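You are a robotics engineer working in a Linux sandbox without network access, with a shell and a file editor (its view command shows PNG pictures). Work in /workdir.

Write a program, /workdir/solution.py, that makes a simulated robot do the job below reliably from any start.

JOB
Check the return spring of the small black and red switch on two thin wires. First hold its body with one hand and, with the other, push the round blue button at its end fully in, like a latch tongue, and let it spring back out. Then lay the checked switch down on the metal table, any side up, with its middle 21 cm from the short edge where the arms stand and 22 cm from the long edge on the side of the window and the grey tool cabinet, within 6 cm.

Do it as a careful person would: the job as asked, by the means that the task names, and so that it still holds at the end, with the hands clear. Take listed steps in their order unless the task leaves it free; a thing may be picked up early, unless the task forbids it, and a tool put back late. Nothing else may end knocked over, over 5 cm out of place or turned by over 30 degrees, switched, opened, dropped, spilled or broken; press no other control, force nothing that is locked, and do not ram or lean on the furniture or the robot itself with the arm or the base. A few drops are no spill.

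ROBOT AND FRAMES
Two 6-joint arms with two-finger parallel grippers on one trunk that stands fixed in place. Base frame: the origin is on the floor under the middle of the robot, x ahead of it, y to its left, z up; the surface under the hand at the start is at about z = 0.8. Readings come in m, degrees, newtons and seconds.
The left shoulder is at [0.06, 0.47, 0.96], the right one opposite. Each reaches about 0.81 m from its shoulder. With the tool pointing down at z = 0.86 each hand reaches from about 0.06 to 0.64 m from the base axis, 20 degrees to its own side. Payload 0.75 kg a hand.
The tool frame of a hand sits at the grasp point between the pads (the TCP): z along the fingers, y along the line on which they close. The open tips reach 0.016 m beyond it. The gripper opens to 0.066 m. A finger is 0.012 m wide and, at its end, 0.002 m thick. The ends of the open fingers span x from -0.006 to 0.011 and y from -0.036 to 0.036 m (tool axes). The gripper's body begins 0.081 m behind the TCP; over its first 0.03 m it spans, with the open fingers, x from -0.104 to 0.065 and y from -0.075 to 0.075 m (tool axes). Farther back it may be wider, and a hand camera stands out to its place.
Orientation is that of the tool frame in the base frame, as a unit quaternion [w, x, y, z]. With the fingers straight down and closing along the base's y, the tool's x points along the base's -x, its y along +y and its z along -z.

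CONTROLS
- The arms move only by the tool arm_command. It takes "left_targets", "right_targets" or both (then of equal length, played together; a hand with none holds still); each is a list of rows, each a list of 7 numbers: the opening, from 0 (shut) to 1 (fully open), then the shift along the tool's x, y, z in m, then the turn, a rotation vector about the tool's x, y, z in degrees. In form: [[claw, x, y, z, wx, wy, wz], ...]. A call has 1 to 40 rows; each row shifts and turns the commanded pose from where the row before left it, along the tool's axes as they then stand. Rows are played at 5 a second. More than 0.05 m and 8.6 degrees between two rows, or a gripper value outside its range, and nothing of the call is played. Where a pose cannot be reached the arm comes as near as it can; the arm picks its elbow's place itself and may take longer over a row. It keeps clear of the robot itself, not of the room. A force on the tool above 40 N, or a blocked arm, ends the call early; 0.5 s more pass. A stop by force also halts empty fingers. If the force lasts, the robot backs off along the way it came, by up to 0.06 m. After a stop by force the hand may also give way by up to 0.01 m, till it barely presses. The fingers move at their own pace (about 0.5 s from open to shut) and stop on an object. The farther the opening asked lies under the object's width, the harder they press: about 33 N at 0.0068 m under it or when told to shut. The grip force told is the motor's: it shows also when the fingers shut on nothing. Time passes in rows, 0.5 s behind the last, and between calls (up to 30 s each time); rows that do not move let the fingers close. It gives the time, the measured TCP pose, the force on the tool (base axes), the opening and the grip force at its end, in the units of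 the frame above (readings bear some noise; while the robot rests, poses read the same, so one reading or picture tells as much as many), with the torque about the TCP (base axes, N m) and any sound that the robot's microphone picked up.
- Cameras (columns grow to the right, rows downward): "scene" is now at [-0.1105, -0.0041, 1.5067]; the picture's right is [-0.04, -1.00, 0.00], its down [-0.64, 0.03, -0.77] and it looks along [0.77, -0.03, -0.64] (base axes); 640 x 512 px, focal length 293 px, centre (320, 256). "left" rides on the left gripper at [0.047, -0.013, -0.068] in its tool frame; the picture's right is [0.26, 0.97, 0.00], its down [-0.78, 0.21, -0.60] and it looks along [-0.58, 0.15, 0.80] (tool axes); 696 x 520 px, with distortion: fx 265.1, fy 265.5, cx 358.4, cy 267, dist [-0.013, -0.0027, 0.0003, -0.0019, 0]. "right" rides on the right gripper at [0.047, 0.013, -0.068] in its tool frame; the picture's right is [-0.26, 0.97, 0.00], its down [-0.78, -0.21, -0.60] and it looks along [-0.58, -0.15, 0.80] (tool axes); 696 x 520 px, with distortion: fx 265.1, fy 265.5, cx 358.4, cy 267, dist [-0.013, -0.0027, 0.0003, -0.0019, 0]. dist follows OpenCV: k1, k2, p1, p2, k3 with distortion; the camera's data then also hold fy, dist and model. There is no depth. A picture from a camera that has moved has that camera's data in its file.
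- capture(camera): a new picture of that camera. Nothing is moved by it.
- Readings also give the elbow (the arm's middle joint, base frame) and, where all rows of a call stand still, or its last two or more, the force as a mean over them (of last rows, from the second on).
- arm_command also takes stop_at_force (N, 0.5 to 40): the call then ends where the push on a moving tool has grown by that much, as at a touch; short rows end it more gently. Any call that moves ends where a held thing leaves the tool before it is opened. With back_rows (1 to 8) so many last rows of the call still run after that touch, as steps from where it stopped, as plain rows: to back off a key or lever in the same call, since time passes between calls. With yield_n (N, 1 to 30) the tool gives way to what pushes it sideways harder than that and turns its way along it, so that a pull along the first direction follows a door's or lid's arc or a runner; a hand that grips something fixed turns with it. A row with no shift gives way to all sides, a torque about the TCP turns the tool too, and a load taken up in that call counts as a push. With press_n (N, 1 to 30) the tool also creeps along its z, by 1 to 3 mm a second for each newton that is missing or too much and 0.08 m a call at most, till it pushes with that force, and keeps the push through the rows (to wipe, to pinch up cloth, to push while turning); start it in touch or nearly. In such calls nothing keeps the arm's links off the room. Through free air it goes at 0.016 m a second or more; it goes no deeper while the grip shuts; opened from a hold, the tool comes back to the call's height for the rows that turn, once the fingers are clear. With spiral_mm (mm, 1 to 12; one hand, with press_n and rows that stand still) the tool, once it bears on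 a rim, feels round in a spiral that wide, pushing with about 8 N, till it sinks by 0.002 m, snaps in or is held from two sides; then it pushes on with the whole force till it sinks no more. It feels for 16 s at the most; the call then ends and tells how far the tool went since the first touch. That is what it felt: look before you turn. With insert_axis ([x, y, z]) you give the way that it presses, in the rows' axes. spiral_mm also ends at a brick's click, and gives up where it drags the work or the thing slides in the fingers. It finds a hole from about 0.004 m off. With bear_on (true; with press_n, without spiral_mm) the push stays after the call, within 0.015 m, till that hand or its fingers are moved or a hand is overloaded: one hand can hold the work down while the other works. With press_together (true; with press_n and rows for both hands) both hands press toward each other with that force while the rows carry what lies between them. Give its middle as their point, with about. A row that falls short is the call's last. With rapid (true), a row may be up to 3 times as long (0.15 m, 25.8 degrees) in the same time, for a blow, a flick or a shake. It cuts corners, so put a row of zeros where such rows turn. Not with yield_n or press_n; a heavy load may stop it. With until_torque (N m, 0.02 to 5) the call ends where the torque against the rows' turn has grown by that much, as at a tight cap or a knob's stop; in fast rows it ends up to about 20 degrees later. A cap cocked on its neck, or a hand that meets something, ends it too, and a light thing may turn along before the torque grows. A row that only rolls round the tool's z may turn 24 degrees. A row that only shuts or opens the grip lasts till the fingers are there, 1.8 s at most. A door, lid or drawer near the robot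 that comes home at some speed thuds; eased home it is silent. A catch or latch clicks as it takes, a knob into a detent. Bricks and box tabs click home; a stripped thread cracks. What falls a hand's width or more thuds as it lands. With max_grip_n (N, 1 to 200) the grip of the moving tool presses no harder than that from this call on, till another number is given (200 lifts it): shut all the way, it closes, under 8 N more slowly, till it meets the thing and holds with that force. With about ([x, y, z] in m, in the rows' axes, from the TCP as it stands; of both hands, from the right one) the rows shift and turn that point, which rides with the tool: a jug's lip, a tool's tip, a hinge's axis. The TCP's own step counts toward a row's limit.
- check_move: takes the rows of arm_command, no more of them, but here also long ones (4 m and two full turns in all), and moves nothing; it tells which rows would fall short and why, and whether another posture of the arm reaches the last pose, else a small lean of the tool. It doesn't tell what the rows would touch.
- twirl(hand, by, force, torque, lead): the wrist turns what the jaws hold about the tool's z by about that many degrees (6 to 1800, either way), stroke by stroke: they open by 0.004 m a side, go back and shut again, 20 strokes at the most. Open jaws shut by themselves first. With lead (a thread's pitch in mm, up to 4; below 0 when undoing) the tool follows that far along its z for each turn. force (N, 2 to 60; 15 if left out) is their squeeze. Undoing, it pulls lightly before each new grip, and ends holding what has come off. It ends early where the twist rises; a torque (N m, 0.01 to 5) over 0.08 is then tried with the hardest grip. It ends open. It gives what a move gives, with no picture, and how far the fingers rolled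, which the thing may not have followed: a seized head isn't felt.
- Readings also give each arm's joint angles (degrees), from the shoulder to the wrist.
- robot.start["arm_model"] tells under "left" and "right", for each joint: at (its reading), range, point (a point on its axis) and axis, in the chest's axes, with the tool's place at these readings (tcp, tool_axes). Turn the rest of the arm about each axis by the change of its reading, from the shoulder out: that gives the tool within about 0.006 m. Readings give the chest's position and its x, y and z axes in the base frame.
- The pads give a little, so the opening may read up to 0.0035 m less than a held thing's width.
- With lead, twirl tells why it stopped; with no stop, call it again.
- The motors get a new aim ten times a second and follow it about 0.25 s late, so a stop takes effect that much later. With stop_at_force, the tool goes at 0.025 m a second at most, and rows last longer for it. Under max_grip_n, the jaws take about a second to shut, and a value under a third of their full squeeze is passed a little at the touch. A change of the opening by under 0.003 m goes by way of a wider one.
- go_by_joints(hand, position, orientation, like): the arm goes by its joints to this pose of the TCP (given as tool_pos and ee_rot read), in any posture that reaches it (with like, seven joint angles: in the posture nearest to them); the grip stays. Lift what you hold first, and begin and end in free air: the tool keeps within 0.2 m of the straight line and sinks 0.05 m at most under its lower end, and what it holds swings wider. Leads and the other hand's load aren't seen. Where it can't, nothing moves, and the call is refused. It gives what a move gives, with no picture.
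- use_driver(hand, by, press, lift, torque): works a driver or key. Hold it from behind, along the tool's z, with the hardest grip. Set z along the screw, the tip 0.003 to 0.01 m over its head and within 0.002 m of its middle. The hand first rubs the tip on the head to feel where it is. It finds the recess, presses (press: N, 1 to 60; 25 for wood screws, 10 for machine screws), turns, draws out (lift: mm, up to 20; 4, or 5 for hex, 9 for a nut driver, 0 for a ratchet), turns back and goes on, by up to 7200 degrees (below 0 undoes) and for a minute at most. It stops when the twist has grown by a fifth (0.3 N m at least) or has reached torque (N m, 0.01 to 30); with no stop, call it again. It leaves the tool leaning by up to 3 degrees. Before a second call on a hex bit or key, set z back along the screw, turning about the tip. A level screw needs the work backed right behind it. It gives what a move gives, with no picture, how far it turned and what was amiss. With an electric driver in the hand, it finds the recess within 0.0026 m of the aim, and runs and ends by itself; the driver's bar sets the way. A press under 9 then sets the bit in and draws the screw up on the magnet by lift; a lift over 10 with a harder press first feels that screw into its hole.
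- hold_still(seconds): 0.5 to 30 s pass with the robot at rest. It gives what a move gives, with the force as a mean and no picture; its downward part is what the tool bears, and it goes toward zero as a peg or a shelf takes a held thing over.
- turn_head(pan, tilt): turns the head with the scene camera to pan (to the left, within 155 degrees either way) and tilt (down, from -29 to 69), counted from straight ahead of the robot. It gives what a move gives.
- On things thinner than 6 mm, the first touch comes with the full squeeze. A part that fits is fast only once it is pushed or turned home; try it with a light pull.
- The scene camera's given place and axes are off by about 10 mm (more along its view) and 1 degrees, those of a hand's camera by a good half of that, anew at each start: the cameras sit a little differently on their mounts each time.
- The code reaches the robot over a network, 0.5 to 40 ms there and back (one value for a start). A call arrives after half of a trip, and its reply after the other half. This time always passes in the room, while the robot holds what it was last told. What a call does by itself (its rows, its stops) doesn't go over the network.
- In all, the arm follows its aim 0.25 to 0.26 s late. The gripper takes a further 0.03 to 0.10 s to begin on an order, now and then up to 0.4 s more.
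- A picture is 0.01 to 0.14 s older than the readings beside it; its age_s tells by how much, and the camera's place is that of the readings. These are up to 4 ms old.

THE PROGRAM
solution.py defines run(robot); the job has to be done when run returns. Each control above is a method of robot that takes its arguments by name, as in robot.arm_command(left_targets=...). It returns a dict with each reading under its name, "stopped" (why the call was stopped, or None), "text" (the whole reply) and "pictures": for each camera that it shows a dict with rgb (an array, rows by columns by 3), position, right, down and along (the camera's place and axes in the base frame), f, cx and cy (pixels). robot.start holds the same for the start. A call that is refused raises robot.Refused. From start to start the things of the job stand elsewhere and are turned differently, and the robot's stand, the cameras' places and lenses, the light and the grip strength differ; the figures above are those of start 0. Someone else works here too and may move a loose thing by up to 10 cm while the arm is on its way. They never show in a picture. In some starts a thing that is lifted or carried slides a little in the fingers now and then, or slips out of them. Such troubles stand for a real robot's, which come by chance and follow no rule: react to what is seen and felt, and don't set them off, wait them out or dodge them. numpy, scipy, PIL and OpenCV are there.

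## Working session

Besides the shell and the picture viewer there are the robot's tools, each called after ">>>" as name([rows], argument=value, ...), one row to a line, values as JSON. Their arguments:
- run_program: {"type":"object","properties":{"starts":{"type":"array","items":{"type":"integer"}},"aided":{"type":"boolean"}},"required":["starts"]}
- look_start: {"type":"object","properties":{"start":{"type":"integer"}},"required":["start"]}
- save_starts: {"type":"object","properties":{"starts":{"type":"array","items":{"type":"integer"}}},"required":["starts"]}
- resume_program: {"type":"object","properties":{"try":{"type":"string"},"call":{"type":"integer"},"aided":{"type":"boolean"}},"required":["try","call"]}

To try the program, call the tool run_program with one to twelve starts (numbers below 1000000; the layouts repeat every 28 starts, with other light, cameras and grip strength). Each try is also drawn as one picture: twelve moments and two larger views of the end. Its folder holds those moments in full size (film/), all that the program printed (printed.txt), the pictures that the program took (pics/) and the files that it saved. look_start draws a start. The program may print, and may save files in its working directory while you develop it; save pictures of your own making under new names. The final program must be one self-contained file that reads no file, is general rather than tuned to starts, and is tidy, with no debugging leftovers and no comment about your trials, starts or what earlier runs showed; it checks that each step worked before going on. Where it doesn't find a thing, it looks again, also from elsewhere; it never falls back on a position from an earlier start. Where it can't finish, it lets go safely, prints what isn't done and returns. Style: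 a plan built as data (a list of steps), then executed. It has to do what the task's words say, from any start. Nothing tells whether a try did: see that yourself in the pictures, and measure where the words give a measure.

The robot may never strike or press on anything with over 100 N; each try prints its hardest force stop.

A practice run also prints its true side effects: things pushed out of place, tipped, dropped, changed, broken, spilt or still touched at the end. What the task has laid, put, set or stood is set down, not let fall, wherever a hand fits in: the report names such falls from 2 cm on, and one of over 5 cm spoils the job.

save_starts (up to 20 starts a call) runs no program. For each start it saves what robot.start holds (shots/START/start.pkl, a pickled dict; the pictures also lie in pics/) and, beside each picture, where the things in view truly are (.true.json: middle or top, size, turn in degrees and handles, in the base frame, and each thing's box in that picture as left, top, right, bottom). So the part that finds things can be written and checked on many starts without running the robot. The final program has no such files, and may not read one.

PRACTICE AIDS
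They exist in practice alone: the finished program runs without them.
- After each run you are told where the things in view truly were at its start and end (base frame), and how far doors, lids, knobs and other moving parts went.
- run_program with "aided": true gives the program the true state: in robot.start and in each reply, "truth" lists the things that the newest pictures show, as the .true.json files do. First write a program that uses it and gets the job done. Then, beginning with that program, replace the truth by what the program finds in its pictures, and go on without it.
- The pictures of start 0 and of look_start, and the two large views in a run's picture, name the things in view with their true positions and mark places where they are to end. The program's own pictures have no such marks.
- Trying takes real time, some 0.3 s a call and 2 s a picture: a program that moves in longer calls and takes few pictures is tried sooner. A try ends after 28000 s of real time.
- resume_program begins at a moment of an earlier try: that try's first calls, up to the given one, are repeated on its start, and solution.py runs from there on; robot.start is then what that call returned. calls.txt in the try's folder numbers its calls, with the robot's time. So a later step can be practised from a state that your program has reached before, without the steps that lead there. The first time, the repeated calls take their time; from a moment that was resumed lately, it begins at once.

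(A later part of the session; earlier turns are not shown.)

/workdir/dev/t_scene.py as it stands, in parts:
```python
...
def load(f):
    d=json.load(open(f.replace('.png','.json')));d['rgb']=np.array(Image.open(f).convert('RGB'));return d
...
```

```bash
cd /workdir && cat dev/hooks.py dev/t_plan.py zoom.py; ls runs dev
```

```text
# ================= development hooks =================
import pickle as _pk, traceback as _tb, time as _time
np.set_printoptions(precision=1, suppress=True, linewidth=220)
_L = open('log.txt', 'w'); _S = {'truth': {}, 'n': 0, 'rec': []}
def _log(*a): print(*a, file=_L, flush=True)
def _fmt(p): return f"{1000*p.p} yaw {p.yaw:.0f} pitch {np.degrees(np.arcsin(p.R[2,0])):.0f} roll {np.degrees(np.arctan2(p.R[2,1],p.R[2,2])):.0f}"
_call = Rig.call
def _c(self, control, **a):
    r = _call(self, control, **a); _S['n'] += 1
    T = {t['name']: t for t in r.get('truth', [])}; _S['truth'] = T
    h = a.get('hand') or ('left' if 'left_targets' in a else 'right' if 'right_targets' in a else None)
    o = f"{_S['n']:3d} {r.get('t','')} {control[:7]} {h or a.get('camera','')}"
    if h: o += f" n{len(a.get(h+'_targets',[]))} {1000*np.array(r[h+'_tool_pos'])} F{np.round(r[h+'_contact_force'])} o{1000*r[h+'_opening']:.1f}"
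    if h and _S.get('both'):
        g = 'left' if h == 'right' else 'right'; o += f" | {1000*np.array(r[g+'_tool_pos'])} F{np.round(r[g+'_contact_force'])} o{1000*r[g+'_opening']:.1f}"
    if r.get('stopped'): o += f" STOP {r['stopped']}"
    o += ''.join(' ' + l for l in r['text'].split('\n') if 'sound' in l or 'heard' in l)
    t = T.get('panel push button'); b = T.get('blue button')
    if t: o += f" T{[int(round(1000*x)) for x in t['centre']]} {t['yaw']:.0f} {t['tilt']}"
    if b: o += f" B{b['now']}"
    _log(o); return r
Rig.call = _c
_V = View.__init__
def _v(self, picture, mount=None): _V(self, picture, mount); self.n = _S['n']
View.__init__ = _v
def _plain(x):
    if isinstance(x, Pose): return ('pose', x.p, x.R)
    if isinstance(x, View): return ('view', x.n, cv2.imencode('.png', np.uint8(x.rgb))[1], x.camera.p, x.camera.R, x.focal, x.centre, x.dist, cv2.imencode('.png', np.uint8(x.usable))[1])
    if isinstance(x, Sighting): return ('sight', x.score, x.pose.p, x.pose.R)
    if isinstance(x, Table): return None
    return x
def _wrap(name, show, keep=False):
    f = globals()[name]
    def g(*a, **k):
        t0 = _time.time(); r = f(*a, **k)
        _log('    #', name, 'None' if r is None else show(r, *a), f'({_time.time()-t0:.1f}s)')
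        if keep: _S['rec'].append((name, [_plain(x) for x in a], _plain(r), _S['truth']))
        return r
    globals()[name] = g
def _desc(e, rig, table, sw, *a):
    g = e.grasp; flip = g.grip.R[1, 1] < 0; a = Rotation.from_matrix(g.grip.R @ FINGERS_DOWN @ turn(Z, 180 * flip)).as_euler('ZXY', degrees=True)
    o = f"{g.arm.name} flip{int(flip)} lean {-a[2]:.0f} roll {a[1]:.0f} skew {a[0]:.0f} cost {g.cost:.1f} d {np.linalg.norm(g.arm.wrist(sw@g.grip)):.3f} j7 " + '>'.join(f'{g.arm.joints(p@g.grip)[5]:.0f}' for p in (sw, e.check, e.rest) if p)
    return o + (f" check {_fmt(e.check)}" if e.check else '') + f" rest {_fmt(e.rest)}"
def _btn(r, view, exp, *a):
    b = _S['truth'].get('blue button')
    return f"{1000*r.p} moved {1000*exp.inner(r.p)} turned {exp.turn_to(r)}" + (f" true {1000*r.inner(b['handles'][0])} {np.degrees(np.array(b['axis'])@r.R)[:2]}" if b else '')
_wrap('find_table', lambda r, *a: f"{_fmt(r.corner)} w {r.width:.3f}", True)
_wrap('find_mount', lambda r, *a: f"{1000*r.p} {Rotation.from_matrix(r.R).as_rotvec(degrees=True)}", True)
_wrap('find_head_error', lambda r, *a: f"{r}", True)
_wrap('find_switch', lambda r, *a: f"{r.score:.2f} {_fmt(r.pose)}", True)
_wrap('find_button', _btn, True)
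for _n in ('check_errand', 'fetch_errand', 'place_errand'):
    if _n in globals(): _wrap(_n, _desc)
def _step(name):
    f = getattr(Job, name)
    def g(self, *a, **k):
        _log('==', name); _S['both'] = name in ('push', 'press'); return f(self, *a, **k)
    setattr(Job, name, g)
for _n in ('pick', 'push', 'press', 'lay_down', 'carry', 'let_go'):
    if hasattr(Job, _n): _step(_n)
_mv = Arm.move
def _m(self, *goals, **k):
    r = _mv(self, *goals, **k); _log('      err', 1000 * (self.pose.p - goals[-1].p), f'{self.pose.angle(goals[-1]):.1f}', 'lead', self.aim - self.joints(self.pose)); return r
Arm.move = _m
_run = run
def run(robot):
    try: _run(robot)
    except Exception: _log(_tb.format_exc()); print(_tb.format_exc()[-300:])
    _pk.dump(_S['rec'], open('rec.pkl', 'wb'))
exec(''.join(open(f'/workdir/dev/{n}.py').read() for n in ('p1_geom','p2_vision','p3_arm','p4_plan')))
import pickle,json,time,types,sys
sys.path.insert(0,'/workdir/dev'); from t_scene import truth
np.set_printoptions(precision=2,suppress=True,linewidth=200)
def desc(e,sw):
    if e is None: return 'NONE'
    g=e.grasp; a=Rotation.from_matrix(g.grip.R@FINGERS_DOWN@turn(Z,180*g.flip)).as_euler('ZXY',degrees=True)
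    o=f"{g.arm.name} flip{g.flip} lean {-a[2]:.0f} roll {a[1]:.0f} skew {a[0]:.0f} cost {g.cost:.1f} d {np.linalg.norm(g.arm.wrist(sw@g.grip)):.3f} j7 "+'>'.join(f'{g.arm.joints(p@g.grip)[5]:.0f}' for p in (sw,e.check,e.rest) if p)
    if e.check: o+=f" check {e.check.p[:2]} yaw {e.check.yaw:.0f} pitch {np.degrees(np.arcsin(e.check.R[2,0])):.0f}"
    return o+f" rest {e.rest.p[:2]} {e.rest.yaw:.0f}"
if __name__=='__main__':
  for s in range(18):
    d=pickle.load(open(f'/workdir/shots/{s}/start.pkl','rb')); y0=truth(s,'aluminium plate')['top'][1]; t=truth(s,'panel push button')
    rig=Rig(types.SimpleNamespace(start=d)); T=Table(Pose([.27,y0+.3,.8],np.eye(3)),.7); sw=lying(t['centre'],t['yaw']); t0=time.time()
    e=check_errand(rig,T,sw); print(s,y0,sw.p[:2],t['yaw'],end=' ')
    if e is None:
        e=fetch_errand(rig,T,sw); print('FETCH',desc(e,sw),end='\n      ')
        if e: sw=e.rest; e=check_errand(rig,T,sw)
    print(desc(e,sw),round(time.time()-t0,1))
  print([(a.crank,a.upper,a.fore,a.hand) for a in rig.arms])
import sys
from PIL import Image, ImageDraw
import numpy as np
def zoom(f,x0,y0,w,h,k,gamma=0.7,step=20):
    im=Image.open(f).convert('RGB').crop((x0,y0,x0+w,y0+h)).resize((int(w*k),int(h*k)),Image.BICUBIC)
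    im=Image.fromarray((255*(np.array(im)/255.)**gamma).astype('uint8'))
    d=ImageDraw.Draw(im)
    for x in range((x0//step+1)*step,x0+w,step):
        d.text(((x-x0+.5)*k-8,0),str(x),fill=(255,255,0))
        for y in range((y0//step+1)*step,y0+h,step):
            X,Y=(x-x0+.5)*k,(y-y0+.5)*k
            d.line([X-2,Y,X+2,Y],fill=(0,255,0));d.line([X,Y-2,X,Y+2],fill=(0,255,0))
    for y in range((y0//step+1)*step,y0+h,step): d.text((0,(y-y0+.5)*k-5),str(y),fill=(255,255,0))
    return im
def join(ims,cols,out):
    w=max(i.width for i in ims);h=max(i.height for i in ims)
    W=Image.new('RGB',(w*cols,h*((len(ims)+cols-1)//cols)))
    for i,m in enumerate(ims): W.paste(m,((i%cols)*w,(i//cols)*h))
    W.save(out)
dev:
ba.py
fba.py
hooks.py
kin.py
mounts.pkl
p1_geom.py
p2_vision.py
p3_arm.py
p4_plan.py
p5_job.py
t_plan.py
t_scene.py

runs:
002_start0
003_start11
003_start16
003_start17
004_start0
004_start1
005_start11
```

```bash
cd /workdir && sed -n '/== pick/,$p' runs/005_start11/log.txt | sed 's/  */ /g; s/\. / /g; s/arm_com //' | grep -v ' err ' | cut -c1-200; ls runs/005_start11 runs/005_start11/film | head -40
```

```text
== pick
 # check_errand left flip0 lean -0 roll 0 skew -0 cost 0.1 d 0.574 j7 119>71>116 check [491 59 852.] yaw -90 pitch 32 roll 0 rest [481 189 817.] yaw -150 pitch 0 roll 0 (0.4s)
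 22 28.0 go_by_j left n0 [468.1 73.2 953.3] F[-11 12 -3.] o66.0 T[472, 62, 817] -159 0 B-0.0
 23 29.5 left n5 [467.9 72.6 877.1] F[-4 4 1.] o66.0 T[472, 62, 817] -159 0 B-0.0
 24 capture left T[472, 62, 817] -159 0 B-0.0
 # find_switch 1.21 [469.3 67.9 815.4] yaw -157 pitch 1 roll -0 (0.5s)
 25 31.9 left n7 [466.9 65.9 832.6] F[ 3 -3 5.] o66.0 T[472, 62, 817] -159 0 B-0.0
 26 capture left T[472, 62, 817] -159 0 B-0.0
 # find_switch 1.25 [472.2 67.6 816.7] yaw -156 pitch 4 roll 1 (0.6s)
 27 33.4 left n2 [469 65.7 827.3] F[-19 18 0.] o66.0 T[472, 62, 817] -159 0 B-0.0
 28 34.7 left n3 [469.5 66.3 826.6] F[ 14 -14 8.] o34.6 T[473, 61, 817] -157 0 B-0.0
== carry
 29 38.6 left n16 [491.5 63.9 858.4] F[ 20 -14 -6.] o34.6 T[491, 61, 847] -92 34 B-0.0
== push
 30 39.7 right n1 [ 301 -497.7 1045 ] F[ 2 1 -1.] o0.0 | [491.3 64.3 858.6] F[ 19 -12 -4.] o34.6 T[491, 61, 847] -92 34 B-0.0
 31 41.7 go_by_j right n0 [488.5 -46.7 949.3] F[-17 -10 1.] o0.0 | [491.6 64.5 859.2] F[ 18 -12 -4.] o34.6 T[491, 61, 847] -92 34 B-0.0
 32 42.8 right n3 [494.6 -25.4 907 ] F[-17 -12 3.] o0.0 | [491.6 64.5 859.4] F[ 15 -11 -5.] o34.6 T[491, 61, 848] -92 34 B-0.0
 33 capture left T[491, 61, 848] -92 34 B-0.0
 34 capture right T[491, 61, 848] -92 34 B-0.0
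 # find_button [495.7 31.6 872.8] moved [-4.8 -4.2 1.5] turned [ 2.3 -0.1 0 ] true [ 5.1 7.7 -1.3] [1.9 0.4] (0.0s)
 35 44.0 right n3 [496.1 -11.6 909.9] F[ 4 1 -3.] o0.0 | [491.6 64.6 859.6] F[ 14 -10 -5.] o34.6 T[491, 61, 848] -92 34 B-0.0
 36 44.9 right n2 [495.8 -12.8 906.5] F[15 10 -4.] o0.0 | [491.4 64.5 859.8] F[14 -9 -5.] o34.6 T[491, 61, 848] -92 34 B-0.0
 37 45.8 right n2 [489.9 -13.4 902.3] F[18 12 -6.] o0.0 | [491.4 64.5 860 ] F[13 -8 -5.] o34.6 T[491, 61, 848] -92 34 B-0.0
 38 46.7 right n2 [494 -13 905.9] F[-2 -1 -6.] o0.0 | [491.4 64.5 860.2] F[12 -9 -4.] o34.6 T[491, 61, 848] -92 34 B-0.0
 39 capture right T[491, 61, 848] -92 34 B-0.0
 # find_button [495.3 30.4 873.5] moved [ 0 0.3 -1.4] turned [ 0.2 -0.1 -0 ] true [ 4.2 7.3 -0.5] [2 0.6] (0.0s)
 40 48.1 right n4 [494.1 4.9 890.3] F[-16 -13 4.] o0.0 | [491.5 64.7 860.4] F[11 -7 -4.] o34.6 T[491, 61, 849] -92 34 B-0.0
 41 49.0 right n2 [493.9 6.5 891.6] F[ 6 3 -7.] o0.0 | [491.5 64.7 860.6] F[11 -8 -4.] o34.6 T[491, 61, 849] -92 34 B-0.0
 42 49.9 right n2 [493.3 6.6 892.4] F[20 13 -6.] o0.0 | [491.5 64.7 860.8] F[12 -8 -4.] o34.6 T[491, 61, 849] -92 34 B-0.0
 43 capture right T[491, 61, 849] -92 34 B-0.0
 # find_button [494.4 29.3 874.6] moved [-0.3 0.8 -1.5] turned [0.4 0.3 0 ] true [3.7 6.5 0.4] [1.7 0.9] (0.0s)
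 44 50.9 right n2 [493.4 10.1 889.9] F[-17 -13 3.] o0.0 | [491.6 64.6 861 ] F[11 -8 -5.] o34.6 T[491, 61, 849] -92 34 B-0.0
 45 capture right T[491, 61, 849] -92 34 B-0.0
 # find_button [494.1 28.1 874.9] moved [ 0.3 0.3 -1.2] turned [0.1 0.1 0 ] true [3.4 6.2 1.6] [1.6 1.1] (0.0s)
 46 52.1 right n3 [493.8 14.4 888.7] F[-17 -16 4.] o0.0 | [492.4 65.7 861.2] F[11 -6 -5.] o34.6 T[492, 63, 849] -92 34 B-0.0
 47 capture right T[492, 63, 850] -92 34 B-0.0
 48 capture left T[492, 63, 850] -92 34 B-0.0
 49 53.2 right n3 [495.6 17.2 887.8] F[-16 -15 7.] o0.0 | [494.3 67.7 861.1] F[10 -4 -5.] o34.6 T[494, 65, 849] -92 34 B0.0008
 50 54.3 right n3 [496.8 19.2 887 ] F[-13 -14 6.] o0.0 | [495.3 69 860.9] F[ 7 -1 -6.] o34.6 T[494, 66, 849] -92 33 B0.0021
 51 capture right T[494, 66, 849] -92 33 B0.0021
 52 capture left T[494, 66, 849] -92 33 B0.0021
 53 55.7 right n4 [498.1 22 886.1] F[-15 -17 8.] o0.0 | [496.4 70.8 860.7] F[ 8 0 -5.] o34.6 heard: click T[496, 68, 849] -92 33 B0.0033
 54 57.0 right n4 [500.2 25.1 885.5] F[-12 -16 8.] o0.0 | [498.3 73.5 860.3] F[ 9 0 -5.] o34.6 T[498, 71, 849] -91 33 B0.004
 55 58.5 right n5 [502.4 28.5 884.7] F[-15 -20 10.] o0.0 | [500.9 76.6 859.9] F[ 8 3 -7.] o34.6 T[500, 74, 848] -91 33 B0.004
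 56 capture right T[500, 74, 848] -91 33 B0.004
 57 capture left T[500, 74, 848] -91 33 B0.004
 58 capture scene T[500, 74, 848] -91 33 B0.004
 59 60.5 right n7 [490.9 -17.2 909.2] F[17 12 -6.] o0.0 | [492.1 65.9 861.5] F[ 4 -3 -5.] o34.6 T[491, 63, 850] -92 34 B-0.0
 60 capture right T[491, 63, 850] -92 34 B-0.0
 # find_button [496.5 32 874.6] moved [-1.8 -2.3 3.5] turned [-0.6 -0.3 -0 ] true [ 4.6 7.5 -0.9] [1.9 1 ] (0.0s)
 61 62.0 right n5 [489.5 -65 961 ] F[-3 0 -9.] o0.0 | [492.2 65.7 862 ] F[ 4 -3 -5.] o34.6 T[491, 63, 850] -92 34 B-0.0
 62 64.1 go_by_j right n0 [ 303.7 -497.7 1045.7] F[12 -2 3.] o0.0 | [492.1 65.1 862.6] F[ 4 -3 -4.] o34.6 T[491, 62, 851] -92 34 B-0.0
 63 65.2 right n1 [ 302.3 -498.2 1045 ] F[10 0 2.] o66.0 | [492.1 65.1 862.9] F[ 4 -3 -3.] o34.6 T[491, 62, 851] -92 34 B-0.0
== lay_down
== carry
 64 68.7 left n15 [479.4 186.3 863.2] F[ 17 -11 -4.] o34.6 T[483, 183, 855] -151 1 B-0.0
 65 70.6 left n7 [479.5 186.7 825.8] F[-10 7 5.] o34.6 T[483, 183, 817] -151 1 B-0.0
 66 71.7 left n2 [480.5 185.9 825.4] F[ 2 -1 4.] o66.0 T[483, 183, 817] -152 0 B-0.0
 67 73.8 left n8 [478.7 188.1 958 ] F[ 0 0 -7.] o66.0 T[483, 183, 817] -152 0 B-0.0
 68 75.9 go_by_j left n0 [ 302.9 497.8 1045.9] F[11 0 3.] o66.0 T[483, 183, 817] -152 0 B-0.0
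 69 capture scene T[483, 183, 817] -152 0 B-0.0
 # find_switch 0.52 [481.5 194.4 817 ] yaw -156 pitch 0 roll 0 (0.3s)
runs/005_start11:
calls.txt
film
film.png
log.txt
pics
printed.txt
rec.pkl
solution.py

runs/005_start11/film:
00_0s.png
01_6s.png
02_10s.png
03_20s.png
04_25s.png
05_32s.png
06_44s.png
07_49s.png
08_59s.png
09_71s.png
10_76s.png
11_76s.png
```

```bash
cd /workdir && cat dev/t_scene.py | head -60; python3 - <<'E'
import json
for t in json.load(open('shots/11/pics/000_scene.true.json')) if isinstance(json.load(open('shots/11/pics/000_scene.true.json')),list) else json.load(open('shots/11/pics/000_scene.true.json')).items(): print(str(t)[:330])
E
```

```text
exec(open('/workdir/dev/p1_geom.py').read()+open('/workdir/dev/p2_vision.py').read())
import pickle,json,time,glob
from PIL import Image
np.set_printoptions(precision=1,suppress=True)
def load(f):
    d=json.load(open(f.replace('.png','.json')));d['rgb']=np.array(Image.open(f).convert('RGB'));return d
def truth(s,name):
    for c in ('scene','left','right'):
        for t in json.load(open(f'/workdir/shots/{s}/pics/000_{c}.true.json'))['things']:
            if t['name']==name: return t
def overlay(view,pose,text,size=240,half=0.06):
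    p=Patch(view,pose.p,0.0005); a=np.arange(-p.half,p.half+1)*p.grain
    rgb,_=view.sample(p.camera.outer(level_grid(a,a,p.range).swapaxes(0,1))); im=(255*(rgb/255)**.7).astype('uint8'); l=p.draw(pose)
    e=(l!=np.roll(l,1,0))|(l!=np.roll(l,1,1)); im[e]=(0,255,0); k=p.half-int(half/p.grain); im=cv2.resize(im[k:-k,k:-k],(size,size))
    cv2.putText(im,text,(2,12),0,.4,(255,255,0)); return im
def sheet(t,cols,f='/workdir/v/a.png'):
    t=t+[0*t[0]]*(-len(t)%cols); cv2.imwrite(f,np.vstack([np.hstack(t[i:i+cols]) for i in range(0,len(t),cols)])[...,::-1])
if __name__=='__main__':
    tiles=[];mounts={};tables={}
    for s in range(18):
        d=pickle.load(open(f'/workdir/shots/{s}/start.pkl','rb')); v=View(d['pictures']['scene']); y0=truth(s,'aluminium plate')['top'][1]; t=truth(s,'panel push button')
        T=tables[s]=Table(Pose([.27,y0+.3,.8],np.eye(3)),.7); tb=find_table(v); t0=time.time(); sw=find_switch(v,tb.spot(*WIRE_OUTLET),.24)
        for h in ('left','right'):
            tool=Pose(d[h+'_tool_pos'],Rotation.from_quat(np.roll(d[h+'_ee_rot'],-1)).as_matrix()); vv=View(d['pictures'][h]); mounts[s,h]=(find_mount(vv,tool,.066),vv.camera.inverse()@tool)
        print(s,tb and (1000*(tb.spot(*PLACE)-T.spot(*PLACE)),round(tb.corner.yaw,1),round(float(tb.width),3)),sw and (round(float(sw.score),2),1000*(sw.pose.p-t['centre']),round((sw.pose.yaw-t['yaw']+180)%360-180)),round(time.time()-t0,1),[mounts[s,h][0] is not None for h in ('left','right')])
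        if sw: tiles.append(overlay(v,sw.pose,str(s)))
    for f in sorted(glob.glob('/workdir/runs/00[23]*/pics/*.png')):
        if '000_' in f or '038_' in f: continue
        s=int(f.split('start')[1].split('/')[0]); h=f.split('_')[-1][:-4]; t=truth(s,'panel push button')
        if h=='scene': v=View(load(f)); tb=find_table(v); print(tb and (1000*(tb.spot(*PLACE)-tables[s].spot(*PLACE)),round(tb.corner.yaw,1),round(float(tb.width),3)))
        else:
            v=View(load(f),mounts[s,h][0]); hide_fingers(v,View(load(f)).camera@mounts[s,h][1],.066)
        t0=time.time(); sw=find_switch(v,tb.spot(*WIRE_OUTLET),.24) if h=='scene' else find_switch(v,np.array(t['centre']),.14)
        print(f[14:],sw and (round(float(sw.score),2),1000*(sw.pose.p-t['centre']),round((sw.pose.yaw-t['yaw']+180)%360-180)),round(time.time()-t0,1))
        if sw: tiles.append(overlay(v,sw.pose,f[18:]))
    sheet(tiles,8)
('time_s', 0.0)
('things', [{'name': 'panel push button', 'centre': [0.472, 0.062, 0.817], 'size': [0.07, 0.037, 0.034], 'yaw': -159.0, 'tilt': 0, 'foot_top_z': [0.8, 0.834], 'box': [261, 235, 278, 258]}, {'name': 'blue button', 'centre': [0.438, 0.05, 0.816], 'handles': [[0.434, 0.049, 0.816]], 'moves': 'slides', 'axis': [0.93, 0.36, 0.0], 'no
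```

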